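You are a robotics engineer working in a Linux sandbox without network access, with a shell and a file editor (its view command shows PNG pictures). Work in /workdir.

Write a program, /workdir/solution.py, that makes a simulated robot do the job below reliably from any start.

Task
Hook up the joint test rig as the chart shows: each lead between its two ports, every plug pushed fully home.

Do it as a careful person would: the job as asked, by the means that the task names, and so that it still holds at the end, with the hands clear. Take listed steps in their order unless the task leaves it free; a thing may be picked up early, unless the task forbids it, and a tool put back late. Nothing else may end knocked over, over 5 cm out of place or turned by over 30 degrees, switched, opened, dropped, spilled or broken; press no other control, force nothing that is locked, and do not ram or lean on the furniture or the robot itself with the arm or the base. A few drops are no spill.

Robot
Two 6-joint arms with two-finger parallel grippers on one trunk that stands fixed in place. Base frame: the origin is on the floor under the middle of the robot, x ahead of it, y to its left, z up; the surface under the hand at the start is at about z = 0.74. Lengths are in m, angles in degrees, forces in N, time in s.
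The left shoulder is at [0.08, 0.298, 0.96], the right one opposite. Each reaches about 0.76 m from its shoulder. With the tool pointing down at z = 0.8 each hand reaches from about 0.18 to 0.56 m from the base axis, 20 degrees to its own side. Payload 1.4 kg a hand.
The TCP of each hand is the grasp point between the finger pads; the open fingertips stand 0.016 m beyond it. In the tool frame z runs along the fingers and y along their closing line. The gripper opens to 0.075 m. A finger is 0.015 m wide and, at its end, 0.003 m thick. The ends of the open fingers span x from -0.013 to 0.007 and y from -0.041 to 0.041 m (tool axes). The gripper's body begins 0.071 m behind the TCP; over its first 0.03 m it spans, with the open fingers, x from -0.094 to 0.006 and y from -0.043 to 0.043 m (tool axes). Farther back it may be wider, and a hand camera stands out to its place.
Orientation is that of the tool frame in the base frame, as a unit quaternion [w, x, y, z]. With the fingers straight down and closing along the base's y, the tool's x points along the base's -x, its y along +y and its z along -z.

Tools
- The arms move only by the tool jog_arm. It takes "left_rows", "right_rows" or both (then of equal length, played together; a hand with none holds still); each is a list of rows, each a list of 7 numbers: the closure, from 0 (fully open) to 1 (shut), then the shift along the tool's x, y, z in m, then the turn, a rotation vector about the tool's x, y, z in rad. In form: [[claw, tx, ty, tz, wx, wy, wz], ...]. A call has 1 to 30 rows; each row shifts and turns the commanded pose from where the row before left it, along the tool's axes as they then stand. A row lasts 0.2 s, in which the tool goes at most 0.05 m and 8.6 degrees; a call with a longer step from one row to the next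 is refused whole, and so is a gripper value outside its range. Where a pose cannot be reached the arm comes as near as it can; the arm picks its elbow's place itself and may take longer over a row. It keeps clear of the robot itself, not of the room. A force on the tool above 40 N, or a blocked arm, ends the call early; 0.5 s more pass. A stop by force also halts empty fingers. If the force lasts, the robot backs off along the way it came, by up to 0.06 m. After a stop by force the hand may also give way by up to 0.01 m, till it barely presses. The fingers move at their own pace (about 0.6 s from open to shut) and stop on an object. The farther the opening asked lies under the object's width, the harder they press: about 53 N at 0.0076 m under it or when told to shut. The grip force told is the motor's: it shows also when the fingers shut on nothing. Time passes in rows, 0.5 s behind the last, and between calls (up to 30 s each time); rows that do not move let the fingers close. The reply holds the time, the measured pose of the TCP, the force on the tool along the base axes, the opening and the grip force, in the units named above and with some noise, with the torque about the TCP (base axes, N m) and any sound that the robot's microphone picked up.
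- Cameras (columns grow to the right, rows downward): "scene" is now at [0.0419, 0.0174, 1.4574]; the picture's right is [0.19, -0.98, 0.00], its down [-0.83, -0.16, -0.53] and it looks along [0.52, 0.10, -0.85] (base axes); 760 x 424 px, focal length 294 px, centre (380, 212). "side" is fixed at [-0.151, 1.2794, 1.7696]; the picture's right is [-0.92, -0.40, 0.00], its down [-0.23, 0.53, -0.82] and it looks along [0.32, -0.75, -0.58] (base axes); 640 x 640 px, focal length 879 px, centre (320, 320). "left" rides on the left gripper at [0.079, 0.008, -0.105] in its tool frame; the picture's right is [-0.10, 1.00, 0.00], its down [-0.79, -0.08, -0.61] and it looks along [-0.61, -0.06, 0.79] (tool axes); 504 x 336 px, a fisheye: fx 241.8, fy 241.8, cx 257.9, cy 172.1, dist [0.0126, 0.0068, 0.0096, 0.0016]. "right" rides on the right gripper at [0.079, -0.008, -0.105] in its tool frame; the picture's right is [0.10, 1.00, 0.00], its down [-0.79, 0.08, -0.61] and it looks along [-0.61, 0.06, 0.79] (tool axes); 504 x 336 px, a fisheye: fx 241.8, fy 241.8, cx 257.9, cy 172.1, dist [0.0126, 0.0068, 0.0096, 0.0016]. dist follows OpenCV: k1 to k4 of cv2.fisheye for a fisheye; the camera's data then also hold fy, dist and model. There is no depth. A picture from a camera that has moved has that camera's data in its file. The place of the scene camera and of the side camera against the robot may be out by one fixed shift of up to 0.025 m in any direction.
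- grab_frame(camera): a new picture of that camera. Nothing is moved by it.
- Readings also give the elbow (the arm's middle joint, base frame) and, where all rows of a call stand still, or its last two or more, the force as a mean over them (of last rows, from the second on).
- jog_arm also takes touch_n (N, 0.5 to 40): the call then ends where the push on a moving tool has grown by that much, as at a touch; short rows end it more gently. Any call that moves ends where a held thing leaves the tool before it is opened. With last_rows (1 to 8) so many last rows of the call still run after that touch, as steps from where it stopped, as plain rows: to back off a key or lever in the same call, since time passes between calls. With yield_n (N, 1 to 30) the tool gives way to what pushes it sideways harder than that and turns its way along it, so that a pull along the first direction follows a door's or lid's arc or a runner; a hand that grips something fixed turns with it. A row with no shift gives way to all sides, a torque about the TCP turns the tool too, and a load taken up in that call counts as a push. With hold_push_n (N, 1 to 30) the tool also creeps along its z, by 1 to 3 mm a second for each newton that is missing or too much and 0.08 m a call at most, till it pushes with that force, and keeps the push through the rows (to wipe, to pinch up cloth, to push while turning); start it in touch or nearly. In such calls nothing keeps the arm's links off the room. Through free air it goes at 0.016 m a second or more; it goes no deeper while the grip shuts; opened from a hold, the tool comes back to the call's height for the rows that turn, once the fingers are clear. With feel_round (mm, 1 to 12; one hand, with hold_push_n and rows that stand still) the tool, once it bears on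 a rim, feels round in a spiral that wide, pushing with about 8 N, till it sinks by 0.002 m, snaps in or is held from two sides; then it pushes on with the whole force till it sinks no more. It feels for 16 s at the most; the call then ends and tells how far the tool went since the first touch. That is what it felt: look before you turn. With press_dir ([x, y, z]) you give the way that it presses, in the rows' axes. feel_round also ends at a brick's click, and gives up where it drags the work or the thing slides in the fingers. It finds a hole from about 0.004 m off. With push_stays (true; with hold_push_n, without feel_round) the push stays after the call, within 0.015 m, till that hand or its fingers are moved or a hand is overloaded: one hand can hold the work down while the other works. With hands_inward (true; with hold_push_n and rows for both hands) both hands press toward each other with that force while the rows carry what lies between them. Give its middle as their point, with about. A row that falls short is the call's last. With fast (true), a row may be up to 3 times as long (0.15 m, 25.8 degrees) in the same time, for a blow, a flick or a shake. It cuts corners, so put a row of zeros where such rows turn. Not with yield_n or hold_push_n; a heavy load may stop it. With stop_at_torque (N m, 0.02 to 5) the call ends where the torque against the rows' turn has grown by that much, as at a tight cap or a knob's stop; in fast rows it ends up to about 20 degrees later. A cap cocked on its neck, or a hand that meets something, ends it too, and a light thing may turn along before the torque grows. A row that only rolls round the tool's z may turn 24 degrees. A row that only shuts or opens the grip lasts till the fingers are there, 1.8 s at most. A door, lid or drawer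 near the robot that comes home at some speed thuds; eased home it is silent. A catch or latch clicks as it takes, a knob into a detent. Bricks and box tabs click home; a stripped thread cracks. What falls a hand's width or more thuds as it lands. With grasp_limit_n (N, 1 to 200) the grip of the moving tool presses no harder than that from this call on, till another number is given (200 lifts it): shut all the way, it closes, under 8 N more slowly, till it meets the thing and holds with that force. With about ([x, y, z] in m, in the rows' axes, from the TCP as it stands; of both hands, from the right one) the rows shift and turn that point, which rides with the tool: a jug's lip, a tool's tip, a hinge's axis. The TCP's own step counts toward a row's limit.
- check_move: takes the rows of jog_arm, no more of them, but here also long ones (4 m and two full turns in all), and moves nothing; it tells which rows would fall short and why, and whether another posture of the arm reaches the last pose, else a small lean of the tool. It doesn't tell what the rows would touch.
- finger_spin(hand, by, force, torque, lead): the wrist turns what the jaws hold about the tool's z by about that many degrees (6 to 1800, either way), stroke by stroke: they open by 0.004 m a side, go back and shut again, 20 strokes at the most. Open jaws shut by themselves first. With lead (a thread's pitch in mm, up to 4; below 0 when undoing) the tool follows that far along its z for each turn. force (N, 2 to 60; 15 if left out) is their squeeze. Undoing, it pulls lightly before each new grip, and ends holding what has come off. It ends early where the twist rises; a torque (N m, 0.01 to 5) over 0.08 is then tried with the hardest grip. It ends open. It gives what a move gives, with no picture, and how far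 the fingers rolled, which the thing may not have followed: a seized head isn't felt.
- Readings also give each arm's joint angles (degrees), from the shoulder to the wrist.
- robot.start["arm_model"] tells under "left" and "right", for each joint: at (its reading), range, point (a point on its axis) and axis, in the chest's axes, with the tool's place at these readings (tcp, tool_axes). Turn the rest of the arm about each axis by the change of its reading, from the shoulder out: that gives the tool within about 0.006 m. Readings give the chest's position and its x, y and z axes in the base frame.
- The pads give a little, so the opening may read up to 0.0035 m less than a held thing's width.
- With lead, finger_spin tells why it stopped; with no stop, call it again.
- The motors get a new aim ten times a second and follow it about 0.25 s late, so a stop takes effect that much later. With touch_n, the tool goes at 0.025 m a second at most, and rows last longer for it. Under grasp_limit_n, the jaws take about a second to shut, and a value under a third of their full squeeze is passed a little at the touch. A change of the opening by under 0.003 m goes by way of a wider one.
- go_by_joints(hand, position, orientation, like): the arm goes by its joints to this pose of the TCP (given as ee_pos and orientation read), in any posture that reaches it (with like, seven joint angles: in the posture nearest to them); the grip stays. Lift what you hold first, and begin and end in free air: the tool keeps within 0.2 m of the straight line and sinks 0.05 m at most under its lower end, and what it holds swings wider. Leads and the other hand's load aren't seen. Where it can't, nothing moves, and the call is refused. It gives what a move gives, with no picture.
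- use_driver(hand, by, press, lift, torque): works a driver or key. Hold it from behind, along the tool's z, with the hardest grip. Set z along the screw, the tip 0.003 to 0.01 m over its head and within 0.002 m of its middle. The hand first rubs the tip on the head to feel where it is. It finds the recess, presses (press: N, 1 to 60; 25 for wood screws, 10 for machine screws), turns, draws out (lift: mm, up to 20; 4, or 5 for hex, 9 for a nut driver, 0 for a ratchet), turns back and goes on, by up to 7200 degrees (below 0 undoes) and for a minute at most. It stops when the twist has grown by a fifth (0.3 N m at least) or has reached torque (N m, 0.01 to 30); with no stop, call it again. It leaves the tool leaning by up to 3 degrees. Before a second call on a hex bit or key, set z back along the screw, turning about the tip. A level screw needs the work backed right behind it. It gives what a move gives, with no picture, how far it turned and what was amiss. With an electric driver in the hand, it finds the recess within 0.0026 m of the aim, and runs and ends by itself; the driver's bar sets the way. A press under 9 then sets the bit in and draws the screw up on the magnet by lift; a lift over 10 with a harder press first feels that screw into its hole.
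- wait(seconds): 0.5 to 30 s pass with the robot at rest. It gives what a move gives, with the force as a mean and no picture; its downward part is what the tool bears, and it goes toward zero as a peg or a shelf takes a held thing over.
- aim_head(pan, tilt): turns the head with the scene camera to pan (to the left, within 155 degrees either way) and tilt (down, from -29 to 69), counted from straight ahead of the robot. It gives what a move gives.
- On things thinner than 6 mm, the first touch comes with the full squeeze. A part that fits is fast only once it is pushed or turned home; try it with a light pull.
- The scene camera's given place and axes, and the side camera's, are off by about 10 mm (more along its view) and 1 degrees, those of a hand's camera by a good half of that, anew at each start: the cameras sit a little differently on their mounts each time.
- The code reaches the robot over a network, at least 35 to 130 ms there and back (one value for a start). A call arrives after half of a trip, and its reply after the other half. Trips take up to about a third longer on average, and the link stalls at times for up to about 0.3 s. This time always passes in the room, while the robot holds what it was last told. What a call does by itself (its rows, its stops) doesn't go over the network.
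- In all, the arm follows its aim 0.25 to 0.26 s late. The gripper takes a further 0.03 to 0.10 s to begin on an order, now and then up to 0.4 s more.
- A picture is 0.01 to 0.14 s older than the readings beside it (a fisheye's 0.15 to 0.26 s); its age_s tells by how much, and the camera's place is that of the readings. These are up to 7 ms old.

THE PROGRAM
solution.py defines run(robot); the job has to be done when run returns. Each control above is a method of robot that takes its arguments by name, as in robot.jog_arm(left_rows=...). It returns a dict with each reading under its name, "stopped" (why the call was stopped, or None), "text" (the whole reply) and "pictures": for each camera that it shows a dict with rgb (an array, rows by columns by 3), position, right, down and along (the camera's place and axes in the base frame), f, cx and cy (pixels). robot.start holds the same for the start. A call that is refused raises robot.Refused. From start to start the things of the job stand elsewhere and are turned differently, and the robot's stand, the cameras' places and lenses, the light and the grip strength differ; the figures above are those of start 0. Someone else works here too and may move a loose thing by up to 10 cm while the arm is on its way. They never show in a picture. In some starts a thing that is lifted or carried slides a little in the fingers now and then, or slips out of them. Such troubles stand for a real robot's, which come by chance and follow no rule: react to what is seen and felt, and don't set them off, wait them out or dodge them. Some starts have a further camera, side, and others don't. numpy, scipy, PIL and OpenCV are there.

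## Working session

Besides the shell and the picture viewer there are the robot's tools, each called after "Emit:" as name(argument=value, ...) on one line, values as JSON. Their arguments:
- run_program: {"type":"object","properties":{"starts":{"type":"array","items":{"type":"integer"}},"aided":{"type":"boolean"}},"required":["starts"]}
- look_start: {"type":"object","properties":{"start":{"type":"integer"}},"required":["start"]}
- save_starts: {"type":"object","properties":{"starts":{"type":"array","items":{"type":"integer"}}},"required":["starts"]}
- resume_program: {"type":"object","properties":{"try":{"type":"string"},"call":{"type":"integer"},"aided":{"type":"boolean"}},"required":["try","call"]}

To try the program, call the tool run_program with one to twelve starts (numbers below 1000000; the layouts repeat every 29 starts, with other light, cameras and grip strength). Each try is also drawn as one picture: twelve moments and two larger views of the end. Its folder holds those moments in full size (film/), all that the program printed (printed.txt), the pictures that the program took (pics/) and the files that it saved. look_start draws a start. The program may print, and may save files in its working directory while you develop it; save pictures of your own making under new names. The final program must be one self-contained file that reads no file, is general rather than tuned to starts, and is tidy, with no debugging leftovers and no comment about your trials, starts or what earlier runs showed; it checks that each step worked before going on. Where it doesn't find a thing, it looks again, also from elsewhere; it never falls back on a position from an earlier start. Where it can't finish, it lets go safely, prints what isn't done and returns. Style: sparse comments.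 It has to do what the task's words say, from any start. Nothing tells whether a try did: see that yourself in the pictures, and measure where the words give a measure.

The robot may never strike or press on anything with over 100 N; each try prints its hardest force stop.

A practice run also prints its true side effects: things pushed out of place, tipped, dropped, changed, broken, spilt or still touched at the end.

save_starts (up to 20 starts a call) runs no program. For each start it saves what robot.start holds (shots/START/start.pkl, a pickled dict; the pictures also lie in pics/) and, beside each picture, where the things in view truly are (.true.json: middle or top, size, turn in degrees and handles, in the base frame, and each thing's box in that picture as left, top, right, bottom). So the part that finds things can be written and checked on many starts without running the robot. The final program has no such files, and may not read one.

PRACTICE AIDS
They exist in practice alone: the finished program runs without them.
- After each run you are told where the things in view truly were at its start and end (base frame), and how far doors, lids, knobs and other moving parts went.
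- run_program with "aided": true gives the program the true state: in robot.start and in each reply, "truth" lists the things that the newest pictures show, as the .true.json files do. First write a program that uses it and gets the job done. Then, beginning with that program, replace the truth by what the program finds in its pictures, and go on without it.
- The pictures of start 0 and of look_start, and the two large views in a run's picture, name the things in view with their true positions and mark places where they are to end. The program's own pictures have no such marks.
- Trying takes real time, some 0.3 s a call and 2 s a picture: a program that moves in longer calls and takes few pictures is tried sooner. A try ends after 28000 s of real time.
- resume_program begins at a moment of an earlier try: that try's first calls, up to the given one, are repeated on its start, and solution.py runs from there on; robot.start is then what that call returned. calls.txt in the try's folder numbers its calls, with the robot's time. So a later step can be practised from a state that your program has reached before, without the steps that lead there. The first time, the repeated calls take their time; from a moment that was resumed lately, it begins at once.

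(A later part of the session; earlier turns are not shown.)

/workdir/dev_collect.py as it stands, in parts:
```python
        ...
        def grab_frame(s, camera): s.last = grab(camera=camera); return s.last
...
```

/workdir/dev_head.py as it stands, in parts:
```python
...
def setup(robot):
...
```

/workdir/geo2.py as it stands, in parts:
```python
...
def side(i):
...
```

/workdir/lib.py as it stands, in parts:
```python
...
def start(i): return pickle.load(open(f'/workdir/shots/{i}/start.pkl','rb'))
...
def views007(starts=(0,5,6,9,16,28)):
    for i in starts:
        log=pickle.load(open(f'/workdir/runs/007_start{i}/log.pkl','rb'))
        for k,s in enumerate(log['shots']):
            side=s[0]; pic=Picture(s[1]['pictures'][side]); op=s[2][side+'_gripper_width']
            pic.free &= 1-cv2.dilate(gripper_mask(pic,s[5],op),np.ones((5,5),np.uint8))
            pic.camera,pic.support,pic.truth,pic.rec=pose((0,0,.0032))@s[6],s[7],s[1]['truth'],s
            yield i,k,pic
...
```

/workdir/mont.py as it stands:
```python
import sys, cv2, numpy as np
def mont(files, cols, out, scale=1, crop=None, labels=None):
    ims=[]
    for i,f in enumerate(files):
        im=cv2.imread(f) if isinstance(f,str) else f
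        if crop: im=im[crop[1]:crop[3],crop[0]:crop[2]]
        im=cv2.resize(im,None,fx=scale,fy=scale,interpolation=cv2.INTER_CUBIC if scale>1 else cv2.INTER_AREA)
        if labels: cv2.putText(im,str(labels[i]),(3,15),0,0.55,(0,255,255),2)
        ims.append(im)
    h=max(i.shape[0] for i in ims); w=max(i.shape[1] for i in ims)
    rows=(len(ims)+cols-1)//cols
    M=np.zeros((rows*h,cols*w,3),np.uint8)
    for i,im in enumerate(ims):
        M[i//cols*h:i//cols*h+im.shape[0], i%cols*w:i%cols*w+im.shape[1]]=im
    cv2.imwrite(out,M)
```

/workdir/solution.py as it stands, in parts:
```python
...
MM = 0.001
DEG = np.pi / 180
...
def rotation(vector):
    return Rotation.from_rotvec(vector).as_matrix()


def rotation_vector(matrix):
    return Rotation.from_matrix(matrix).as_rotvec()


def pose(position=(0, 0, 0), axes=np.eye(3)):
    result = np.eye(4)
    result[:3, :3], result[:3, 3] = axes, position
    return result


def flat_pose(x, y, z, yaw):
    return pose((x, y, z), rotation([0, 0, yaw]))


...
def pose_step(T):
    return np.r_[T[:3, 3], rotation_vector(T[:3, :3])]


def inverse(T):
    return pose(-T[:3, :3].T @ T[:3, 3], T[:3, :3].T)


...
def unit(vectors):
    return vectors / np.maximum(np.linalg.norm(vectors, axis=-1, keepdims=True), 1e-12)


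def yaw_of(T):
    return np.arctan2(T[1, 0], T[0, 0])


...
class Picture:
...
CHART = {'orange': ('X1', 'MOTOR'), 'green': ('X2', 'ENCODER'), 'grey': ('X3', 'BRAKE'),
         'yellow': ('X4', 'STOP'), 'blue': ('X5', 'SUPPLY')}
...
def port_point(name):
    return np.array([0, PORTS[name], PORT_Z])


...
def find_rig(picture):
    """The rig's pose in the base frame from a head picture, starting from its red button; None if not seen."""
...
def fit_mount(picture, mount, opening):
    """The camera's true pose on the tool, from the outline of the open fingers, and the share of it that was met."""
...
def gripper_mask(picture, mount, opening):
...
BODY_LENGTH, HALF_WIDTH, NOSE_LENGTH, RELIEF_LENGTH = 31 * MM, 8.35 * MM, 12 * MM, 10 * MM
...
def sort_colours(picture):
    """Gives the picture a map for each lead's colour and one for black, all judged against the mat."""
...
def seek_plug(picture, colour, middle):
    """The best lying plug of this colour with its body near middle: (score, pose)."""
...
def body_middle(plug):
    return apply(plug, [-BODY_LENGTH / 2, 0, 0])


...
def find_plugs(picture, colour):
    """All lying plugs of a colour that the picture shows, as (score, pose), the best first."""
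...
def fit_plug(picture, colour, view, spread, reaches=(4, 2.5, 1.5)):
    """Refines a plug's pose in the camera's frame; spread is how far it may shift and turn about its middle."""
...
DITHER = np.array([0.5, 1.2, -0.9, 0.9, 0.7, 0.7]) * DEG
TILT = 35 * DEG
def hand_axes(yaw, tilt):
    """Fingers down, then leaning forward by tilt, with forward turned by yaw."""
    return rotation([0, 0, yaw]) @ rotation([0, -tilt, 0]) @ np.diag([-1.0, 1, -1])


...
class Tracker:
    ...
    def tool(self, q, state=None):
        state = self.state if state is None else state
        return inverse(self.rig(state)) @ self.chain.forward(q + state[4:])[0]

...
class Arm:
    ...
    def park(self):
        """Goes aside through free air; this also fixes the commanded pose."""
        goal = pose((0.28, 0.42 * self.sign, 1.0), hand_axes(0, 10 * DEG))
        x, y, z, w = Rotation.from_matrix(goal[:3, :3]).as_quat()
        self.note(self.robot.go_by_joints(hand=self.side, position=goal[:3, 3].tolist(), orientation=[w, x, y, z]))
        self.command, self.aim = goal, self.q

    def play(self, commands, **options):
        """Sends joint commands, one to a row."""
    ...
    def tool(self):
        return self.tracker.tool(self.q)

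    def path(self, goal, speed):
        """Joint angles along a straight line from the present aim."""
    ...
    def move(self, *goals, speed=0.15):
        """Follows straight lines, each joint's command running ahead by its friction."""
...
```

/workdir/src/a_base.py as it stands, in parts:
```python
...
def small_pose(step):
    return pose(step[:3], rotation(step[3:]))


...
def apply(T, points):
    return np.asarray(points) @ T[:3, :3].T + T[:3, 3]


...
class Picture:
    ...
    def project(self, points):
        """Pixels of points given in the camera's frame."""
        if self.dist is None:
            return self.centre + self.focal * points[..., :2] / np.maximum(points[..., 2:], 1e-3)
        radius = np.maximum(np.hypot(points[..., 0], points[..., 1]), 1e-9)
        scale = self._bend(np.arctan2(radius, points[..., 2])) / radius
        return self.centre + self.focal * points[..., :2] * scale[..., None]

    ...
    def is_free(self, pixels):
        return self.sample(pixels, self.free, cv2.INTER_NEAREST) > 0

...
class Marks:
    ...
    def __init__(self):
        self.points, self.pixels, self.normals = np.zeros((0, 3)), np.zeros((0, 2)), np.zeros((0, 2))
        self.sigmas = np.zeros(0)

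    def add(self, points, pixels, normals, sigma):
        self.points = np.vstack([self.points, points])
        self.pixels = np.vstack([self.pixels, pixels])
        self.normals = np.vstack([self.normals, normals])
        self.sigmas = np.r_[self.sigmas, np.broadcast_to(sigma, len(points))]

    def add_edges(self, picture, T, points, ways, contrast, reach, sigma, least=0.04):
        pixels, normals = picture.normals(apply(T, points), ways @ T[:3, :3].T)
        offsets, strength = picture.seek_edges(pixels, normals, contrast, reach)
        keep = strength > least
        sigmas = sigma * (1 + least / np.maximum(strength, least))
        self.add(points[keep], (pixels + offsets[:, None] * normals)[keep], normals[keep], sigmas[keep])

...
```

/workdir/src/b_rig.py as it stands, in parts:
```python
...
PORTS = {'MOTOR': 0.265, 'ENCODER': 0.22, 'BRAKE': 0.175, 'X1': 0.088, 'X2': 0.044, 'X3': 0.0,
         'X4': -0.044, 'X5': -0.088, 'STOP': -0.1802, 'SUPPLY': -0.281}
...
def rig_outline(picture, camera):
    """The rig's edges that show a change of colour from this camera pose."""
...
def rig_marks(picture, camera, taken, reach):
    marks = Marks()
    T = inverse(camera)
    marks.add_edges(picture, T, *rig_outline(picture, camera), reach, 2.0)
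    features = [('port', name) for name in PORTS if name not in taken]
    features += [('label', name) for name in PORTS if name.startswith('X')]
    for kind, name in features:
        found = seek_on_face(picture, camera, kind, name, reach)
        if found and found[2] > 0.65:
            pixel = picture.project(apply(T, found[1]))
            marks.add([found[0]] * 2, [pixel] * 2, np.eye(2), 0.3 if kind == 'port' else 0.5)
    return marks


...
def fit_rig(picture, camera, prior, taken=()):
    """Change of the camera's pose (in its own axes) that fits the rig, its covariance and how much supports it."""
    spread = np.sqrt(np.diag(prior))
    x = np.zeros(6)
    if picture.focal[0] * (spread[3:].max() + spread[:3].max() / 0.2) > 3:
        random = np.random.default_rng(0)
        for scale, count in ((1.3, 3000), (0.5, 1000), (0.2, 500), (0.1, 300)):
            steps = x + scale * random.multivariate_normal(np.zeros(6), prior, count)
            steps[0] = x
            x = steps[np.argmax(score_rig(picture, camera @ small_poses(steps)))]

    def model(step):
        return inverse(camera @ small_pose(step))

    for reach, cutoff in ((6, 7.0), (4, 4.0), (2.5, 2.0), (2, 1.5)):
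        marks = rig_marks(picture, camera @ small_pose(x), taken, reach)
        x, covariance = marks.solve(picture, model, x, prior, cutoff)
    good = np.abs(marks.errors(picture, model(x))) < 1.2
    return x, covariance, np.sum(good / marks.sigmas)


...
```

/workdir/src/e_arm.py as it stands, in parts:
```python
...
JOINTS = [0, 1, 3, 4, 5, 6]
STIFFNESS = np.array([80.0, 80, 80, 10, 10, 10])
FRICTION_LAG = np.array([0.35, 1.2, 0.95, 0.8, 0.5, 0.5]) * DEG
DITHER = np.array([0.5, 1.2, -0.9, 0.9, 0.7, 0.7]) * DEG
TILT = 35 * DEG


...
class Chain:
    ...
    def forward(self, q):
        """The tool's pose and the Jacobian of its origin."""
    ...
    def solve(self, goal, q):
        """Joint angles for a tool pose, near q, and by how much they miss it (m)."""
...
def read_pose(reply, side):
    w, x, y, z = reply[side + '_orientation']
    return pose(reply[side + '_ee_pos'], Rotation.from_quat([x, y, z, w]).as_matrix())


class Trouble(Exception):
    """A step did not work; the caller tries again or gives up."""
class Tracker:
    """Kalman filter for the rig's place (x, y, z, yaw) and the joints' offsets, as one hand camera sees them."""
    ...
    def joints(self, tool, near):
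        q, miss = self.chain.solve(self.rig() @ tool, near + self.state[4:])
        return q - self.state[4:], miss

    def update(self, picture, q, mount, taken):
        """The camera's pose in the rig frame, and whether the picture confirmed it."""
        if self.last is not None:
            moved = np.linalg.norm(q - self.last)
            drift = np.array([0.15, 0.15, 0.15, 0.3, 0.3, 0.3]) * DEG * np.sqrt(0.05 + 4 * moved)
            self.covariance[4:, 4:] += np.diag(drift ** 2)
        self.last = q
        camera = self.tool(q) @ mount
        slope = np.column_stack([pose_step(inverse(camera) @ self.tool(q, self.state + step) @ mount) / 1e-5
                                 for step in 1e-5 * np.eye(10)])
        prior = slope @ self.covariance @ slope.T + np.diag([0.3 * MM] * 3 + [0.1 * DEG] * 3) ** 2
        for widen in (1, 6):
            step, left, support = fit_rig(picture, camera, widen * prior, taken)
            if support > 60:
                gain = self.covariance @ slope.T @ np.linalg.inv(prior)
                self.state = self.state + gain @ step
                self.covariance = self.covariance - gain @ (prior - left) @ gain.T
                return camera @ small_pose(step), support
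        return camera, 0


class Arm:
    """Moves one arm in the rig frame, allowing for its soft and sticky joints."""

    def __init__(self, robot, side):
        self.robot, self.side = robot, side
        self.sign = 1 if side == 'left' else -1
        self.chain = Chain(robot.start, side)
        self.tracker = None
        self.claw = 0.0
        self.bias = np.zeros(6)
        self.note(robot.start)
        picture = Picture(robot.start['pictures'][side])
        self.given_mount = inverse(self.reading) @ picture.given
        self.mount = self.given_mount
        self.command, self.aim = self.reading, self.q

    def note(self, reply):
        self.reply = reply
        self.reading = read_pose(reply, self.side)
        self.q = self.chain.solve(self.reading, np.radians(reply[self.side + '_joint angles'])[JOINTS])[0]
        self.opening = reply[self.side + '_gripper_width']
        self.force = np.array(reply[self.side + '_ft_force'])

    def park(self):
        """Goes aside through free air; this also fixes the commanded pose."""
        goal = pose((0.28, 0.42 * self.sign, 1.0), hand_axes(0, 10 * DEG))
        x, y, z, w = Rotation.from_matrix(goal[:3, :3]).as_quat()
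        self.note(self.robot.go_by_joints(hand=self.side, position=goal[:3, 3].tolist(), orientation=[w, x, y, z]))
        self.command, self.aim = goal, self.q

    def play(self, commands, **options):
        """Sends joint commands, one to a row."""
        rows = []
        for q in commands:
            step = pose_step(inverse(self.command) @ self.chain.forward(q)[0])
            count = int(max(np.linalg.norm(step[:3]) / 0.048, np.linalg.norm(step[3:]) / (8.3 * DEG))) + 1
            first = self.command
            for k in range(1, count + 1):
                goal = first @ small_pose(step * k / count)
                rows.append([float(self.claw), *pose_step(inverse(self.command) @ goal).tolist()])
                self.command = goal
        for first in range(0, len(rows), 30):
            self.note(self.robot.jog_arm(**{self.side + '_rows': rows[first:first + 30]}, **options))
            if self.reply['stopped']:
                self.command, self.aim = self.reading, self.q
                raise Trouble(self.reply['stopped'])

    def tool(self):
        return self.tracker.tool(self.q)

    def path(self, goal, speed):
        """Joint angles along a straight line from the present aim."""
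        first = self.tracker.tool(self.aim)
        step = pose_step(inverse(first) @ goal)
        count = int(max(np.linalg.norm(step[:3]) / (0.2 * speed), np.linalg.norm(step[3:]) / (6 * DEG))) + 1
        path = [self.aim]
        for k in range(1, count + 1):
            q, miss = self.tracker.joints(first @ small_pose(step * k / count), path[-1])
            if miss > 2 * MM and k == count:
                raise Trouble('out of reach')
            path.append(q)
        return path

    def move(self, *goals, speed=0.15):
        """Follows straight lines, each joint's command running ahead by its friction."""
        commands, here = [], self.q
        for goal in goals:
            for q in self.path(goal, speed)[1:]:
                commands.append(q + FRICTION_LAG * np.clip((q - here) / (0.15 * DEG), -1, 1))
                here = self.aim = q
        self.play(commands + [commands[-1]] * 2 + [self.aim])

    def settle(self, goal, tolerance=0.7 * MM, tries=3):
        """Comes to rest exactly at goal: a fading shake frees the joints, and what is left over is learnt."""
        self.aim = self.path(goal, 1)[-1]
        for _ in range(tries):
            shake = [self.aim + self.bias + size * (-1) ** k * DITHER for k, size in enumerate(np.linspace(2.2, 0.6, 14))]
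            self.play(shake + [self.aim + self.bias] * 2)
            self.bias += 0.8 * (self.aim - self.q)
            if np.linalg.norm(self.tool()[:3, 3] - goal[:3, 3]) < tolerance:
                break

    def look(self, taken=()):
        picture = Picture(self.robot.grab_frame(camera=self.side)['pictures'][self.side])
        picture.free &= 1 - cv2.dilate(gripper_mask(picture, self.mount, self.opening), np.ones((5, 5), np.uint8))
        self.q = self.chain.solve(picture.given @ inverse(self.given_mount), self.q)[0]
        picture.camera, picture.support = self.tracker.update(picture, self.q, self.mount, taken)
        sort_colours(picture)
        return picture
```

View /workdir/v/a.png

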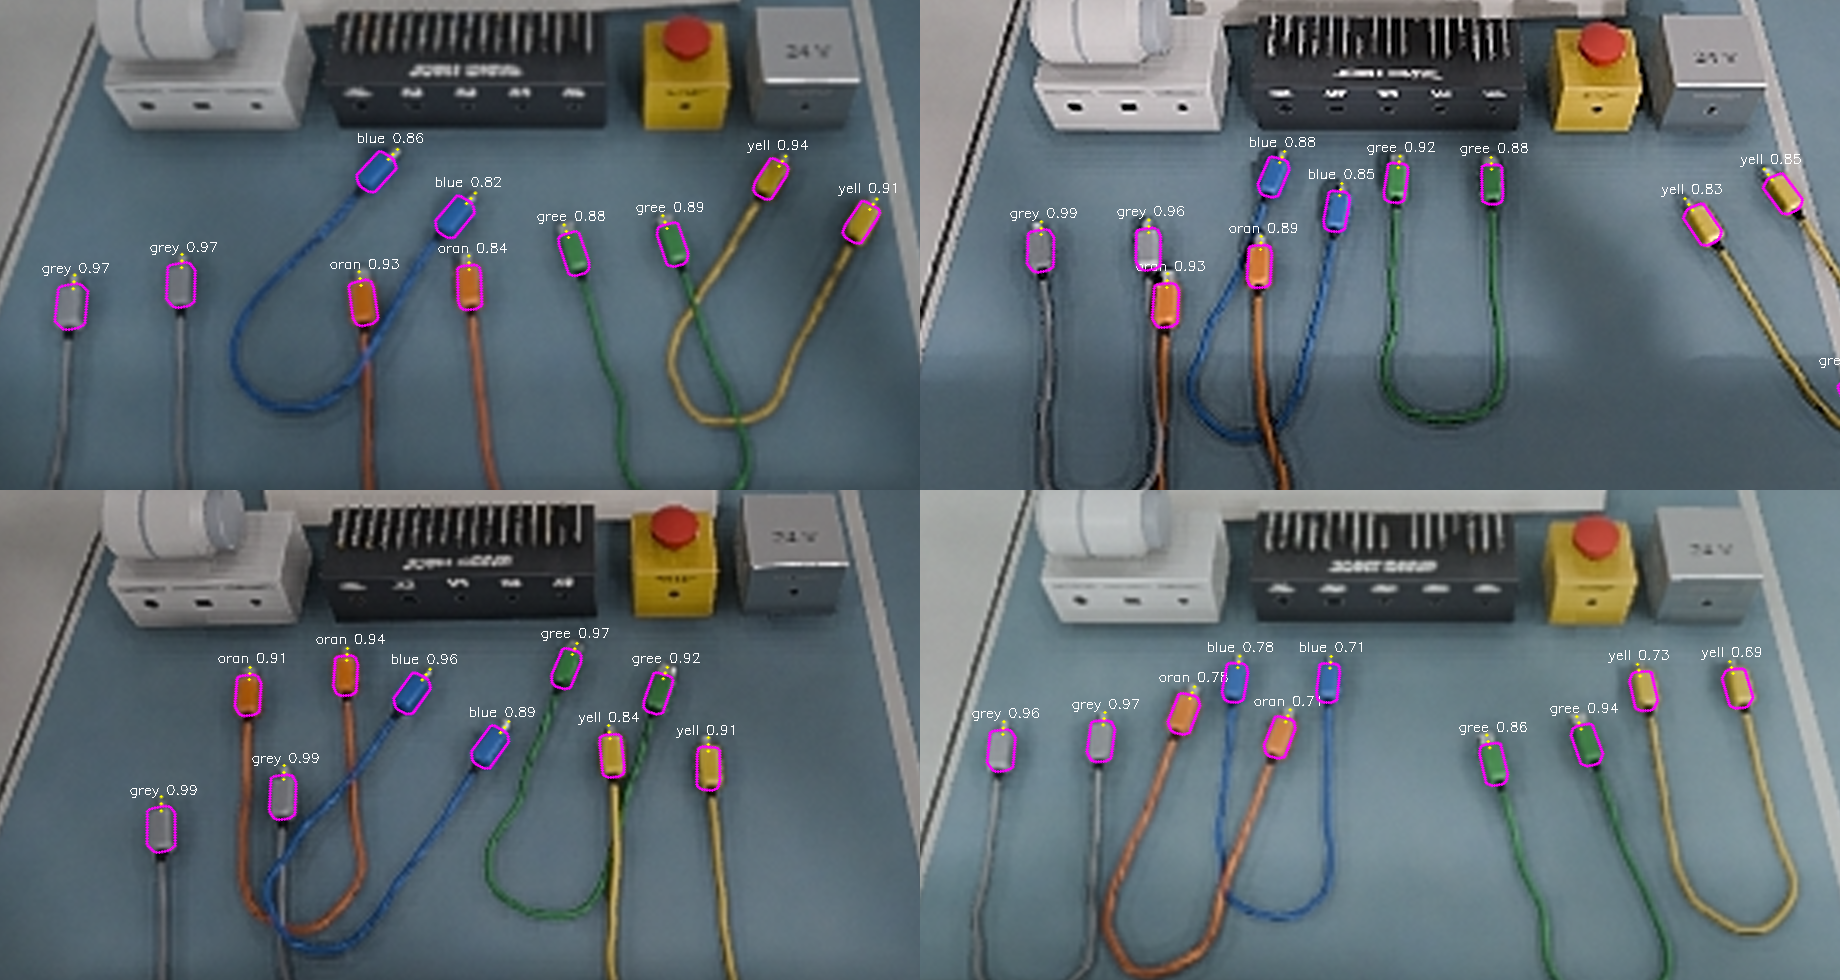

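```bash
cd /workdir; cat > dev2.py <<'E'
def main(robot):
    L, R = setup(robot); rnd = np.random.default_rng(1)
    def pat(n, a, b, hold=1, geo=False):
        sizes = np.geomspace(a, b, n) if geo else np.linspace(a, b, n)
        return [s * (-1) ** k for k, s in enumerate(sizes) for _ in range(hold)]
    V = {'14 2.2-.6': pat(14, 2.2, .6), '20 3-.8': pat(20, 3, .8), '26 3-.8': pat(26, 3, .8), '12 3-1': pat(12, 3, 1), '12x2 1.8-.6': pat(12, 1.8, .6, 2), '26 2.2-.3': pat(26, 2.2, .3)}
    for a, y in ((L, .15), (R, -.2)):
        a.claw = 1; t = pose((-0.07, y, 0.06), hand_axes(0, TILT)); a.move(pose((0, 0, .08)) @ t, t)
        for name, p in V.items():
            E = []; P = []
            for k in range(8):
                g = pose(rnd.normal(0, 5 * MM, 3)) @ t; a.aim = a.path(g, 1)[-1]
                a.play([a.aim + s * DITHER for s in p] + [a.aim] * 2); E.append((a.q - a.aim) / DEG); P.append((a.tool() @ [0, 0, .03, 1] - g @ [0, 0, .03, 1])[:3] * 1e3)
            print(a.side[0], name.ljust(12), np.mean(E, 0), np.std(E, 0), np.std(P, 0))
        a.move(pose((0, 0, .08)) @ t); a.park()
E
cat src/*.py dev_head.py dev2.py > solution.py
```

```text
(no output)
```

Emit:
run_program(starts=[5,6,9])

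```text
start 5: the program ran to its end; ended at 512 s after 106 calls; force stops 0; side effects: none; picture: runs/011_start5/film.png
truly, at the start (base frame, m): orange lead middle [0.309, 0.165, 0.745]; orange plug middle [0.44, 0.166, 0.748], turned -107.0 degrees; orange plug middle [0.421, 0.094, 0.748], turned -106.0 degrees; green lead middle [0.271, -0.07, 0.744]; green plug middle [0.405, -0.106, 0.748], turned -121.0 degrees; green plug middle [0.352, -0.166, 0.748], turned -118.0 degrees; grey lead middle [0.256, 0.208, 0.744]; grey plug middle [0.34, 0.312, 0.748], turned -55.0 degrees; grey plug middle [0.372, 0.256, 0.749], turned -49.0 degrees; yellow lead middle [0.307, -0.245, 0.744]; yellow plug middle [0.436, -0.214, 0.748], turned -94.0 degrees; yellow plug middle [0.431, -0.293, 0.748], turned -94.0 degrees; blue lead middle [0.279, -0.031, 0.747]; blue plug middle [0.391, 0.04, 0.748], turned -75.0 degrees; blue plug middle [0.407, -0.027, 0.749], turned -70.0 degrees; manifold middle [0.258, -0.448, 0.746], turned -80.0 degrees
truly, at the end (base frame, m): orange lead middle [0.309, 0.165, 0.745]; orange plug middle [0.44, 0.166, 0.748], turned -107.0 degrees; orange plug middle [0.421, 0.094, 0.748], turned -106.0 degrees; green lead middle [0.271, -0.07, 0.744]; green plug middle [0.405, -0.106, 0.748], turned -121.0 degrees; green plug middle [0.352, -0.166, 0.748], turned -118.0 degrees; grey lead middle [0.256, 0.208, 0.744]; grey plug middle [0.34, 0.312, 0.748], turned -55.0 degrees; grey plug middle [0.372, 0.256, 0.749], turned -49.0 degrees; yellow lead middle [0.307, -0.245, 0.744]; yellow plug middle [0.436, -0.214, 0.748], turned -94.0 degrees; yellow plug middle [0.431, -0.293, 0.748], turned -94.0 degrees; blue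 lead middle [0.279, -0.031, 0.747]; blue plug middle [0.391, 0.04, 0.748], turned -75.0 degrees; blue plug middle [0.407, -0.027, 0.749], turned -70.0 degrees; manifold middle [0.258, -0.448, 0.746], turned -80.0 degrees
l 14 2.2-.6    [ 0.01  0.44  0.11 -0.13 -0.02 -0.06] [0.12 0.26 0.17 0.29 0.16 0.14] [1.09 0.62 1.39]
l 20 3-.8      [ 0.02  0.4   0.14 -0.09  0.11 -0.03] [0.13 0.21 0.12 0.13 0.26 0.15] [0.91 0.98 1.38]
l 26 3-.8      [-0.    0.42  0.15 -0.21  0.05 -0.07] [0.06 0.2  0.16 0.17 0.08 0.06] [0.69 0.45 0.96]
l 12 3-1       [ 0.11  0.35  0.24 -0.16  0.14  0.05] [0.12 0.17 0.2  0.24 0.1  0.08] [1.17 0.79 1.16]
l 12x2 1.8-.6  [ 0.07  0.19  0.17 -0.07 -0.01 -0.03] [0.09 0.2  0.1  0.08 0.12 0.14] [0.39 0.44 1.02]
l 26 2.2-.3    [-0.06  0.1   0.27  0.02 -0.14 -0.11] [0.14 0.39 0.22 0.29 0.24 0.17] [1.16 0.99 2.2 ]
r 14 2.2-.6    [-0.07  0.09  0.14  0.02 -0.05 -0.07] [0.17 0.36 0.28 0.39 0.15 0.2 ] [1.84 1.1  1.99]
r 20 3-.8      [ 0.13  0.34  0.24 -0.15  0.13  0.08] [0.13 0.3  0.2  0.25 0.08 0.13] [1.08 0.81 1.72]
r 26 3-.8      [ 0.07  0.37  0.26 -0.19  0.04 -0.04] [0.13 0.2  0.18 0.22 0.15 0.18] [1.12 0.98 1.48]
r 12 3-1       [ 0.01  0.32  0.4  -0.33  0.09 -0.02] [0.08 0.4  0.21 0.23 0.1  0.13] [0.97 0.49 2.05]
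r 12x2 1.8-.6  [-0.06  0.19  0.28 -0.23 -0.14 -0.2 ] [0.14 0.12 0.15 0.16 0.13 0.16] [0.61 0.89 0.9 ]
r 26 2.2-.3    [-0.09  0.43  0.2  -0.21 -0.12 -0.22] [0.1  0.33 0.22 0.31 0.15 0.2 ] [1.12 0.82 2.13]

start 6: the program ran to its end; ended at 509 s after 106 calls; force stops 0; side effects: none; picture: runs/011_start6/film.png
truly, at the start (base frame, m): orange lead middle [0.27, 0.127, 0.745]; orange plug middle [0.379, 0.179, 0.748], turned -85.0 degrees; orange plug middle [0.411, 0.111, 0.748], turned -87.0 degrees; green lead middle [0.362, -0.035, 0.744]; green plug middle [0.49, 0.002, 0.748], turned -92.0 degrees; green plug middle [0.488, -0.078, 0.748], turned -92.0 degrees; grey lead middle [0.301, 0.218, 0.745]; grey plug middle [0.424, 0.286, 0.748], turned -73.0 degrees; grey plug middle [0.425, 0.2, 0.748], turned -80.0 degrees; yellow lead middle [0.346, -0.337, 0.744]; yellow plug middle [0.448, -0.252, 0.748], turned -68.0 degrees; yellow plug middle [0.478, -0.326, 0.748], turned -68.0 degrees; blue lead middle [0.355, 0.106, 0.744]; blue plug middle [0.494, 0.104, 0.748], turned -103.0 degrees; blue plug middle [0.461, 0.049, 0.748], turned -98.0 degrees; manifold middle [0.308, -0.448, 0.746], turned -80.0 degrees
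truly, at the end (base frame, m): orange lead middle [0.27, 0.127, 0.745]; orange plug middle [0.379, 0.179, 0.748], turned -85.0 degrees; orange plug middle [0.411, 0.111, 0.748], turned -87.0 degrees; green lead middle [0.362, -0.035, 0.744]; green plug middle [0.49, 0.002, 0.748], turned -92.0 degrees; green plug middle [0.488, -0.078, 0.748], turned -92.0 degrees; grey lead middle [0.301, 0.218, 0.745]; grey plug middle [0.424, 0.286, 0.748], turned -73.0 degrees; grey plug middle [0.425, 0.2, 0.748], turned -80.0 degrees; yellow lead middle [0.346, -0.337, 0.744]; yellow plug middle [0.448, -0.252, 0.748], turned -68.0 degrees; yellow plug middle [0.478, -0.326, 0.748], turned -68.0 degrees; blue lead middle [0.355, 0.106, 0.744]; blue plug middle [0.494, 0.104, 0.748], turned -103.0 degrees; blue plug middle [0.461, 0.049, 0.748], turned -98.0 degrees; manifold middle [0.308, -0.448, 0.746], turned -80.0 degrees
l 14 2.2-.6    [-0.04  0.26  0.26  0.12 -0.02 -0.04] [0.12 0.38 0.33 0.27 0.09 0.17] [1.28 0.69 1.82]
l 20 3-.8      [-0.01  0.33  0.23  0.05  0.04 -0.02] [0.08 0.2  0.11 0.14 0.11 0.18] [0.62 0.67 0.89]
l 26 3-.8      [-0.05  0.29  0.38 -0.13 -0.01 -0.04] [0.07 0.14 0.14 0.25 0.08 0.11] [0.67 0.54 0.85]
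l 12 3-1       [-0.06  0.34  0.18  0.01  0.05 -0.04] [0.11 0.2  0.16 0.36 0.08 0.23] [1.09 0.59 1.41]
l 12x2 1.8-.6  [-0.16  0.18  0.26 -0.09 -0.14 -0.19] [0.07 0.1  0.15 0.14 0.05 0.06] [0.68 0.61 0.85]
l 26 2.2-.3    [-0.16  0.1   0.44 -0.02 -0.12 -0.16] [0.13 0.47 0.29 0.31 0.2  0.27] [1.33 0.84 3.23]
r 14 2.2-.6    [ 0.05  0.07  0.14 -0.    0.06  0.05] [0.15 0.33 0.29 0.36 0.17 0.21] [1.88 0.86 2.41]
r 20 3-.8      [0.09 0.21 0.21 0.03 0.14 0.12] [0.07 0.16 0.21 0.24 0.09 0.13] [1.05 0.77 1.13]
r 26 3-.8      [-0.03  0.32  0.07  0.12 -0.06 -0.09] [0.05 0.14 0.14 0.16 0.08 0.13] [0.56 0.5  0.87]
r 12 3-1       [ 0.    0.31 -0.01  0.11  0.03 -0.  ] [0.12 0.16 0.14 0.21 0.09 0.11] [0.87 0.97 1.  ]
r 12x2 1.8-.6  [-0.12  0.04  0.17  0.02 -0.27 -0.24] [0.08 0.17 0.17 0.1  0.07 0.06] [0.54 0.6  0.81]
r 26 2.2-.3    [-0.12  0.28  0.19 -0.26 -0.15 -0.23] [0.1  0.36 0.39 0.33 0.1  0.18] [1.5  0.93 2.33]

start 9: the program ran to its end; ended at 514 s after 106 calls; force stops 0; side effects: none; picture: runs/011_start9/film.png
truly, at the start (base frame, m): orange lead middle [0.354, 0.222, 0.744]; orange plug middle [0.47, 0.283, 0.748], turned -81.0 degrees; orange plug middle [0.489, 0.205, 0.748], turned -80.0 degrees; green lead middle [0.359, 0.021, 0.744]; green plug middle [0.492, 0.019, 0.748], turned -108.0 degrees; green plug middle [0.466, -0.057, 0.748], turned -108.0 degrees; grey lead middle [0.242, 0.255, 0.743]; grey plug middle [0.352, 0.326, 0.748], turned -76.0 degrees; grey plug middle [0.377, 0.237, 0.749], turned -82.0 degrees; yellow lead middle [0.278, -0.052, 0.744]; yellow plug middle [0.41, -0.016, 0.749], turned -88.0 degrees; yellow plug middle [0.399, -0.091, 0.748], turned -89.0 degrees; blue lead middle [0.335, 0.174, 0.748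]; blue plug middle [0.469, 0.145, 0.749], turned -117.0 degrees; blue plug middle [0.42, 0.078, 0.748], turned -119.0 degrees; manifold middle [0.308, -0.348, 0.746], turned -80.0 degrees
truly, at the end (base frame, m): orange lead middle [0.354, 0.222, 0.744]; orange plug middle [0.47, 0.283, 0.748], turned -81.0 degrees; orange plug middle [0.489, 0.205, 0.748], turned -80.0 degrees; green lead middle [0.359, 0.021, 0.744]; green plug middle [0.492, 0.019, 0.748], turned -108.0 degrees; green plug middle [0.466, -0.057, 0.748], turned -108.0 degrees; grey lead middle [0.242, 0.255, 0.743]; grey plug middle [0.352, 0.326, 0.748], turned -76.0 degrees; grey plug middle [0.377, 0.237, 0.749], turned -82.0 degrees; yellow lead middle [0.278, -0.052, 0.744]; yellow plug middle [0.41, -0.016, 0.749], turned -88.0 degrees; yellow plug middle [0.399, -0.091, 0.748], turned -89.0 degrees; blue lead middle [0.335, 0.174, 0.748]; blue plug middle [0.469, 0.145, 0.749], turned -117.0 degrees; blue plug middle [0.42, 0.078, 0.748], turned -119.0 degrees; coupling middle [0.308, -0.468, 0.749], turned -70.0 degrees
l 14 2.2-.6    [0.03 0.38 0.08 0.19 0.04 0.03] [0.11 0.35 0.27 0.26 0.16 0.15] [1.11 0.61 2.19]
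l 20 3-.8      [0.11 0.37 0.14 0.16 0.15 0.02] [0.08 0.21 0.14 0.21 0.12 0.16] [0.98 0.53 1.42]
l 26 3-.8      [0.17 0.31 0.25 0.12 0.18 0.07] [0.07 0.13 0.17 0.15 0.11 0.1 ] [0.89 0.48 0.72]
l 12 3-1       [0.18 0.11 0.39 0.26 0.23 0.18] [0.11 0.2  0.15 0.27 0.08 0.09] [1.04 0.51 1.61]
l 12x2 1.8-.6  [ 0.22 -0.22  0.48  0.26  0.12  0.25] [0.09 0.09 0.16 0.18 0.1  0.08] [0.75 0.48 0.83]
l 26 2.2-.3    [ 0.3  -0.06  0.26  0.47  0.28  0.28] [0.11 0.34 0.14 0.31 0.14 0.2 ] [1.19 0.76 2.44]
r 14 2.2-.6    [ 0.01  0.1   0.23 -0.01 -0.02  0.01] [0.13 0.44 0.23 0.29 0.12 0.14] [0.95 0.84 2.86]
r 20 3-.8      [ 0.13  0.45  0.17 -0.01  0.09  0.02] [0.1  0.29 0.22 0.22 0.09 0.07] [0.74 0.76 1.81]
r 26 3-.8      [ 0.09  0.55 -0.06  0.06  0.07  0.07] [0.14 0.24 0.13 0.12 0.18 0.14] [1.08 0.61 1.73]
r 12 3-1       [ 0.13  0.51 -0.1   0.17  0.2   0.08] [0.1  0.31 0.13 0.17 0.1  0.09] [0.84 0.88 2.42]
r 12x2 1.8-.6  [ 0.04  0.24  0.    0.21 -0.04 -0.01] [0.04 0.17 0.18 0.22 0.08 0.07] [0.82 0.52 0.89]
r 26 2.2-.3    [ 0.06  0.43 -0.03  0.31 -0.04  0.07] [0.12 0.33 0.29 0.24 0.16 0.19] [1.53 1.23 2.93]
```

```bash
cd /workdir; python - <<'E'
s=open('src/b_rig.py').read()
s=s.replace("""    marks.add_edges(picture, T, *rig_outline(picture, camera), reach, 2.0)
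""","""    points, ways, contrast = rig_outline(picture, camera)
    marks.add_edges(picture, T, points, ways, contrast, reach, 2.0)
    marks.sought = 0.45 * picture.is_free(picture.project(apply(T, points))).sum()
""")
s=s.replace("""        if found and found[2] > 0.65:
            pixel = picture.project(apply(T, found[1]))
            marks.add([found[0]] * 2, [pixel] * 2, np.eye(2), 0.3 if kind == 'port' else 0.5)
""","""        if found and found[2] > 0.65:
            sigma = 0.3 if kind == 'port' else 0.5
            marks.add([found[0]] * 2, [picture.project(apply(T, found[1]))] * 2, np.eye(2), sigma)
            marks.sought += 2 / sigma
""")
s=s.replace("return x, covariance, np.sum(good / marks.sigmas)","return x, covariance, np.sum(good / marks.sigmas) / max(marks.sought, 40)")
open('src/b_rig.py','w').write(s)
s=open('src/a_base.py').read()
s=s.replace("        self.sigmas = np.zeros(0)\n","        self.sigmas = np.zeros(0)\n        self.sought = 0\n")
open('src/a_base.py','w').write(s)
E
cat > t13.py <<'E'
from lib import *
rnd=np.random.default_rng(0); out=[]
for i,k,pic in views007((0,6,9,28)):
    if not pic.support: continue
    pr=np.diag([1*MM]*3+[.3*DEG]*3)**2
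    a=fit_rig(pic,pic.camera,pr)[2]; x,_,b=fit_rig(pic,pic.camera,pr,list(PORTS)); c=fit_rig(pic,pic.camera@small_pose(rnd.normal(0,1,6)*np.r_[[.015]*3,[.05]*3]),pr)[2]
    out.append((a,b,c,np.linalg.norm(x[:3])*1e3))
o=np.array(out); print(np.percentile(o,[0,5,25,50,75,95,100],axis=0).T)
E
python t13.py
```

```text
[[0.69 0.75 0.8  0.84 0.88 0.95 0.99]
 [0.59 0.62 0.71 0.76 0.8  0.95 1.01]
 [0.04 0.06 0.1  0.15 0.24 0.48 0.69]
 [0.36 0.42 0.67 0.85 1.01 1.17 1.28]]
```

```bash
cd /workdir; python - <<'E'
s=open('src/e_arm.py').read()
s=s.replace("if support > 60:","if support > 0.5:")
i=s.index("class Arm:")
s=s[:i]+'''class Arm:
    """Moves one arm in the rig frame, allowing for its soft and sticky joints."""

    def __init__(self, robot, side):
        self.robot, self.side = robot, side
        self.sign = 1 if side == 'left' else -1
        self.chain = Chain(robot.start, side)
        self.tracker = None
        self.claw = 0.0
        self.bias = np.array([0, -0.2, -0.2, 0, 0, 0]) * DEG
        self.heard = ''
        self.note(robot.start)
        picture = Picture(robot.start['pictures'][side])
        self.given_mount = inverse(self.reading) @ picture.given
        self.mount, _ = fit_mount(picture, self.given_mount, self.opening)
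        self.command, self.aim = self.reading, self.q

    def note(self, reply):
        self.reply = reply
        self.reading = read_pose(reply, self.side)
        self.q = self.chain.solve(self.reading, np.radians(reply[self.side + '_joint angles'])[JOINTS])[0]
        self.opening = reply[self.side + '_gripper_width']
        self.heard += ''.join(line for line in reply['text'].splitlines() if line.startswith('heard'))

    def park(self):
        """Goes aside through free air; this also fixes the commanded pose."""
        goal = pose((0.28, 0.42 * self.sign, 1.0), hand_axes(0, 10 * DEG))
        x, y, z, w = Rotation.from_matrix(goal[:3, :3]).as_quat()
        self.note(self.robot.go_by_joints(hand=self.side, position=goal[:3, 3].tolist(), orientation=[w, x, y, z]))
        self.command, self.aim = goal, self.q

    def play(self, commands):
        """Sends joint commands, one to a row."""
        rows = []
        for q in commands:
            step = pose_step(inverse(self.command) @ self.chain.forward(q + self.bias)[0])
            count = int(max(np.linalg.norm(step[:3]) / 0.048, np.linalg.norm(step[3:]) / (8.3 * DEG))) + 1
            first = self.command
            for k in range(1, count + 1):
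                goal = first @ small_pose(step * k / count)
                rows.append([float(self.claw), *pose_step(inverse(self.command) @ goal).tolist()])
                self.command = goal
        for first in range(0, len(rows), 30):
            self.note(self.robot.jog_arm(**{self.side + '_rows': rows[first:first + 30]}))
            if self.reply['stopped']:
                self.command, self.aim = self.reading, self.q
                raise Trouble(self.reply['stopped'])

    def tool(self):
        return self.tracker.tool(self.q)

    def ease(self, tool):
        """How far (rad) the joints stay from their limits and from a stretched elbow at this pose."""
        x, y = apply(self.tracker.rig(), tool[:3, 3])[:2] - self.chain.points[0, :2]
        turn = np.arctan2(y, x)
        yaw = np.arctan2(-tool[0, 1], tool[1, 1])
        q, miss = self.tracker.joints(tool, np.array([turn, 0.5, 1.7, 0.5, 1.57, np.clip(turn - yaw, -1.8, 1.8)]))
        margins = np.r_[q - self.chain.limits[:, 0], self.chain.limits[:, 1] - q, q[2] - 45 * DEG]
        return margins.min() if miss < MM else -1.0

    def path(self, goal, speed):
        """Joint angles along a straight line from the present aim."""
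        first = self.tracker.tool(self.aim)
        turn = rotation_vector(first[:3, :3].T @ goal[:3, :3])
        shift = goal[:3, 3] - first[:3, 3]
        count = int(max(np.linalg.norm(shift) / (0.2 * speed), np.linalg.norm(turn) / (6 * DEG))) + 1
        path = [self.aim]
        for share in np.arange(1, count + 1) / count:
            q, miss = self.tracker.joints(pose(share * shift) @ first @ pose(axes=rotation(share * turn)), path[-1])
            path.append(q)
        if miss > 2 * MM:
            raise Trouble('out of reach')
        return path[1:]

    def move(self, *goals, speed=0.15):
        """Follows straight lines, each joint's command running ahead by its friction."""
        commands, here, before = [], self.q, self.aim
        try:
            for goal in goals:
                for q in self.path(goal, speed):
                    commands.append(q + FRICTION_LAG * np.clip((q - here) / (0.15 * DEG), -1, 1))
                    here = self.aim = q
        except Trouble:
            self.aim = before
            raise
        self.play(commands + [commands[-1]] * 2 + [self.aim])

    def grip(self, opening):
        self.claw = 1 - opening / FULL_OPENING
        self.play([self.aim] * 4)

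    def pressing(self, tool, force, point):
        """The command that holds the tool at this pose while it pushes with force at point (rig frame)."""
        self.aim, _ = self.tracker.joints(tool, self.aim)
        T, jacobian = self.chain.forward(self.aim + self.tracker.state[4:])
        axes = self.tracker.rig()[:3, :3]
        wrench = np.r_[axes @ force, axes @ np.cross(point - tool[:3, 3], force)]
        return self.aim + jacobian.T @ wrench / STIFFNESS

    def shake(self, commands, first=1.8, last=0.6):
        """Plays commands with a fading shake on top, which frees the joints from their friction."""
        sizes = np.linspace(first, last, len(commands))
        rows = [q + (-1) ** k * size * DITHER for k, (q, size) in enumerate(zip(commands, sizes))]
        self.play([row for row in rows for _ in range(2)] + [commands[-1]] * 2)

    def settle(self, goal):
        """Comes to rest at goal in free air, and learns from what is left over."""
        self.aim = self.path(goal, 1)[-1]
        self.shake([self.aim] * 12)
        self.bias += 0.6 * np.clip(self.aim - self.q, -DEG, DEG)

    def look(self, taken):
        picture = Picture(self.robot.grab_frame(camera=self.side)['pictures'][self.side])
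        whole = picture.free
        picture.free = whole & 1 - cv2.dilate(gripper_mask(picture, self.mount, self.opening), np.ones((5, 5), np.uint8))
        self.q = self.chain.solve(picture.given @ inverse(self.given_mount), self.q)[0]
        picture.camera, picture.support = self.tracker.update(picture, self.q, self.mount, taken)
        sort_colours(picture)
        picture.free = whole & 1 - gripper_mask(picture, self.mount, self.opening + 2 * MM)
        return picture
'''
s=s.replace("TILT = 35 * DEG\n","FULL_OPENING = 75 * MM\n")
open('src/e_arm.py','w').write(s)
E
cat > src/f_job.py <<'E'


# ---------------------------------------------------------------- the job

GRIP = pose((-22 * MM, 0, 10 * MM), hand_axes(0, 35 * DEG))
PICK_OPENING = 32 * MM
CARRY_HEIGHT = 75 * MM
PUSH_WAY = np.array([1, 0, -0.2])


def raised(T, height):
    return pose((0, 0, height)) @ T


def levelled(plug):
    return flat_pose(*body_middle(plug), yaw_of(plug)) @ pose((BODY_LENGTH / 2, 0, 0))


class Job:
    def __init__(self, robot):
        self.robot = robot
        self.arms = [Arm(robot, 'left'), Arm(robot, 'right')]
        self.seated = set()
        self.failures = []

    def locate_rig(self):
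        for arm in self.arms:
            arm.park()
        self.robot.aim_head(pan=0, tilt=55)
        picture = Picture(self.robot.grab_frame(camera='scene')['pictures']['scene'])
        rig = find_rig(picture)
        camera = inverse(rig) @ picture.given
        self.head = camera @ small_pose(fit_rig(picture, camera, np.diag([8 * MM] * 3 + [DEG] * 3) ** 2)[0])
        for arm in self.arms:
            arm.tracker = Tracker(arm.chain, rig)

    def survey(self):
        picture = Picture(self.robot.grab_frame(camera='scene')['pictures']['scene'])
        picture.camera = self.head
        sort_colours(picture)
        loose = []
        for colour, ports in CHART.items():
            count = len(set(ports) - self.seated)
            if count:
                found = [plug for _, plug in find_plugs(picture, colour) if not self.is_seated(picture, colour, plug)]
                loose += [(colour, plug) for plug in found[:count]]
        return picture, loose

    def is_seated(self, picture, colour, plug):
        def direction(T):
            return unit(body_middle(T) - picture.camera[:3, 3])
        distance = np.linalg.norm(body_middle(plug) - picture.camera[:3, 3])
        return any(np.linalg.norm(direction(plug) - direction(pose(port_point(port)))) * distance < 14 * MM
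                   for port in self.seated & set(CHART[colour]))

    def sight(self, arm, colour, plug, far):
        picture = arm.look(self.seated)
        score, near = seek_plug(picture, colour, body_middle(plug))
        if score < 0.6 and far:
            found = [p for _, p in find_plugs(picture, colour) if not self.is_seated(picture, colour, p)]
            raise Trouble('the plug is not where it was')
        if score < 0.45:
            raise Trouble('the plug is not where it was')
        spread = [5 * MM, 5 * MM, 1.5 * MM, 4 * DEG, 4 * DEG, 10 * DEG]
        view, share = fit_plug(picture, colour, inverse(picture.camera) @ near, spread)
        note('sight', picture, colour, view, score=score, share=share, tool=inverse(picture.camera @ view) @ arm.tool() @ inverse(GRIP))
        return picture.camera @ view

    def fetch(self, arm, colour, plug):
        arm.claw = 1 - PICK_OPENING / FULL_OPENING
        arm.move(raised(plug @ GRIP, 0.13), raised(plug @ GRIP, 0.06))
        plug = self.sight(arm, colour, plug, True)
        arm.move(raised(levelled(plug) @ GRIP, 22 * MM), speed=0.08)
        plug = self.sight(arm, colour, plug, False)
        for attempt in range(3):
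            arm.move(levelled(plug) @ GRIP, speed=0.04)
            plug = self.sight(arm, colour, plug, False)
            error = (inverse(levelled(plug)) @ arm.tool() @ inverse(GRIP))[:3, 3]
            if np.all(np.abs(error) < np.array([3, 4, 2]) * MM):
                break
        place = inverse(arm.tool()) @ plug
        arm.aim = arm.q
        arm.grip(0)
        if not 14.5 * MM < arm.opening < 17.5 * MM:
            raise Trouble(f'the fingers shut to {arm.opening / MM:.1f} mm')
        offset = pose_step(GRIP @ place)
        held = inverse(GRIP) @ small_pose(offset * [1, 0, 1, 0, 1, 0])
        return self.measure_grip(arm, colour, held, 'shut')[0]

    def measure_grip(self, arm, colour, held, tag):
        picture = arm.look(self.seated)
        spread = [1.5 * MM, 0.5 * MM, 1.5 * MM, DEG, 2 * DEG, DEG]
        view, share = fit_plug(picture, colour, inverse(arm.mount) @ held, spread)
        note(tag, picture, colour, view, share=share, held=GRIP @ arm.mount @ view, plug=picture.camera @ inverse(arm.mount) @ held)
        return arm.mount @ view, picture.camera @ inverse(arm.mount) @ held

    def carry(self, arm, held, port):
        plug = arm.tool() @ held
        lifted = raised(plug, CARRY_HEIGHT - plug[2, 3])
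        lifted[0, 3] = min(lifted[0, 3], -45 * MM)
        front = pose(port_point(port) - (45 * MM, 0, 0))
        above = pose((-60 * MM, PORTS[port], CARRY_HEIGHT))
        arm.move(*[p @ inverse(held) for p in (raised(plug, 25 * MM), lifted, above, front)], speed=0.08)

    def plug_in(self, arm, colour, held, port):
        def command(depth, force):
            plug = pose(port_point(port) + aside + (depth, 0, 0))
            return arm.pressing(plug @ inverse(held), force * PUSH_WAY, apply(plug, [6 * MM, 0, 0]))

        def where(tag):
            return self.measure_grip(arm, colour, held, tag)[1][:3, 3] - port_point(port)

        aside = np.zeros(3)
        where('front')
        for attempt in range(5):
            ready = pose(port_point(port) + aside - (20 * MM, 0, 0)) @ inverse(held)
            arm.move(ready, speed=0.04)
            arm.settle(ready)
            where('ready')
            arm.shake([command(depth, 0) for depth in np.r_[np.linspace(-17, -8, 8), [-8] * 4] * MM], 1.6, 0.8)
            error = where('touch')
            if np.linalg.norm(error[1:] - aside[1:]) < 2 * MM:
                arm.shake([command(-4 * MM, force) for force in (2, 3, 4, 5, 6, 7)], 1.2, 0.8)
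                if where('in')[0] > -8 * MM:
                    break
                arm.play([command(-12 * MM, force) for force in (4, 2, 0)])
        else:
            raise Trouble('the plug does not enter')
        arm.heard = ''
        for most in (17, 21, 26):
            try:
                arm.play([command(0, force) for force in np.r_[np.linspace(8, most, 5), [most] * 5, np.linspace(most, 0, 7)]])
            except Trouble as trouble:
                print(trouble)
            print('  push', most, arm.heard)
            if 'snap' in arm.heard:
                break
        arm.play([command(0, force) for force in (-2, -4, -5, -5, -5, -5)])
        depth = where('pull')[0]
        arm.play([command(0, force) for force in (-2, 0)])
        if depth < -3 * MM:
            raise Trouble('the plug is not home')
        self.seated.add(port)

    def let_go(self, arm):
        arm.aim = arm.q
        if arm.claw > 0.7:
            arm.grip(27 * MM)
        tool = arm.tool()
        arm.move(pose((-8 * MM, 0, 30 * MM)) @ tool, pose((-30 * MM, 0, 0.17 - tool[2, 3])) @ tool)
        arm.park()

    def choose(self, picture, loose):
        best = (np.inf, None)
        for colour, plug in loose:
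            free = sorted(set(CHART[colour]) - self.seated, key=PORTS.get)
            partners = [p for c, p in loose if c == colour and p is not plug]
            cost = 0
            port = free[0]
            if len(free) == 2 and partners:
                port = free[int(plug[1, 3] > partners[0][1, 3])]
                cost += 10 * max(0, abs(PORTS[port] - partners[0][1, 3]) - 0.2) + 10 * max(0, (PORTS[port] - plug[1, 3]) * np.sign(partners[0][1, 3] - plug[1, 3]) - 0.04) + 0.5
            for c, p in loose:
                x, y = body_middle(p)[:2]
                if p is not plug and abs(y - PORTS[port]) < 0.04:
                    cost += 3 if x > -0.09 else 1
            cost += 3 * sum(c == colour and np.linalg.norm(p[:3, 3] - plug[:3, 3]) < 0.03 for c, p in self.failures)
            for arm in self.arms:
                ease = min(arm.ease(plug @ GRIP), arm.ease(raised(plug @ GRIP, 0.07)), arm.ease(pose(port_point(port)) @ GRIP))
                total = cost + 0.5 * max(0, 1 - ease / (40 * DEG))
                if ease > 0 and total < best[0]:
                    best = (total, (arm, colour, plug, port))
        return best[1]

    def work(self):
        self.locate_rig()
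        while len(self.seated) < len(PORTS) and len(self.failures) < 4:
            picture, loose = self.survey()
            note('survey', picture, loose=loose)
            step = self.choose(picture, loose)
            if step is None:
                break
            arm, colour, plug, port = step
            print(arm.side, colour, port)
            try:
                held = self.fetch(arm, colour, plug)
                self.carry(arm, held, port)
                self.plug_in(arm, colour, held, port)
            except Trouble as trouble:
                print('TROUBLE', trouble)
                self.failures.append((colour, plug))
            self.let_go(arm)
        note('survey', self.survey()[0], loose=[])
        print('seated', len(self.seated), 'missing', set(PORTS) - self.seated)


def run(robot):
    Job(robot).work()
E
cat > dev_head.py <<'E'


import pickle, time, builtins
np.set_printoptions(suppress=True, linewidth=200, precision=2)
LOG = []; TXT = open('log.txt', 'w'); CUR = {}
def print(*a):
    builtins.print(*a, file=TXT, flush=True)
    if str(a[0]).startswith(('TROUBLE', 'seated', 'Not', 'All')): builtins.print(*a)
class Rec:
    def __init__(s, robot): s.robot = robot; s.start = robot.start; s.Refused = robot.Refused; s.calls = 0
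    def __getattr__(s, k):
        def call(**kw):
            s.calls += 1; r = getattr(s.robot, k)(**kw)
            if k == 'grab_frame': s.last = r; s.cam = kw['camera']
            else:
                s.clock = r.get('clock')
                for l in r['text'].split('\n'):
                    if l.startswith('heard') and 'snap' not in l: print('   ', l)
            return r
        return call
def fmt(T):
    if isinstance(T, np.ndarray) and T.shape == (4, 4):
        return '[' + ' '.join(f'{v:.1f}' for v in np.r_[T[:3, 3] * 1e3, Rotation.from_matrix(T[:3, :3]).as_euler('xyz') / DEG]) + ']'
    if isinstance(T, list): return ''
    return f'{T:.2f}' if isinstance(T, (float, np.floating)) else str(T)
def note(tag, picture, colour=None, view=None, **kw):
    rec = CUR['rec']; job = CUR['job']; data = dict(rec.last['pictures'][rec.cam]); data['rgb'] = cv2.imencode('.png', data['rgb'])[1]
    e = dict(tag=tag, side=rec.cam, data=data, truth=rec.last.get('truth'), camera=picture.camera, support=getattr(picture, 'support', 0), seated=set(job.seated), colour=colour, view=view, call=rec.calls, **kw)
    for a in job.arms:
        if a.side == rec.cam: e.update(q=a.q, aim=a.aim, mount=a.mount, state=a.tracker.state.copy(), opening=a.opening, bias=a.bias.copy(), force=a.reply[a.side + '_ft_force'])
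    print(f"  {len(LOG)} c{rec.calls} t{rec.clock:.0f} {tag} s{e['support']:.2f}", ' '.join(f'{k} {fmt(v)}' for k, v in kw.items()))
    LOG.append(e)
_init = Job.__init__
def init(self, robot): CUR['job'] = self; _init(self, robot)
Job.__init__ = init
_run = run
def run(robot):
    CUR['rec'] = Rec(robot)
    try: _run(CUR['rec'])
    finally: pickle.dump(LOG, open('log.pkl', 'wb'))
E
cat > mk.sh <<'E'
cd /workdir; cat src/*.py dev_head.py $1 > solution.py; python -m py_compile solution.py; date
E
sh mk.sh
```

```text
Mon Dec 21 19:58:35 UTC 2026
```

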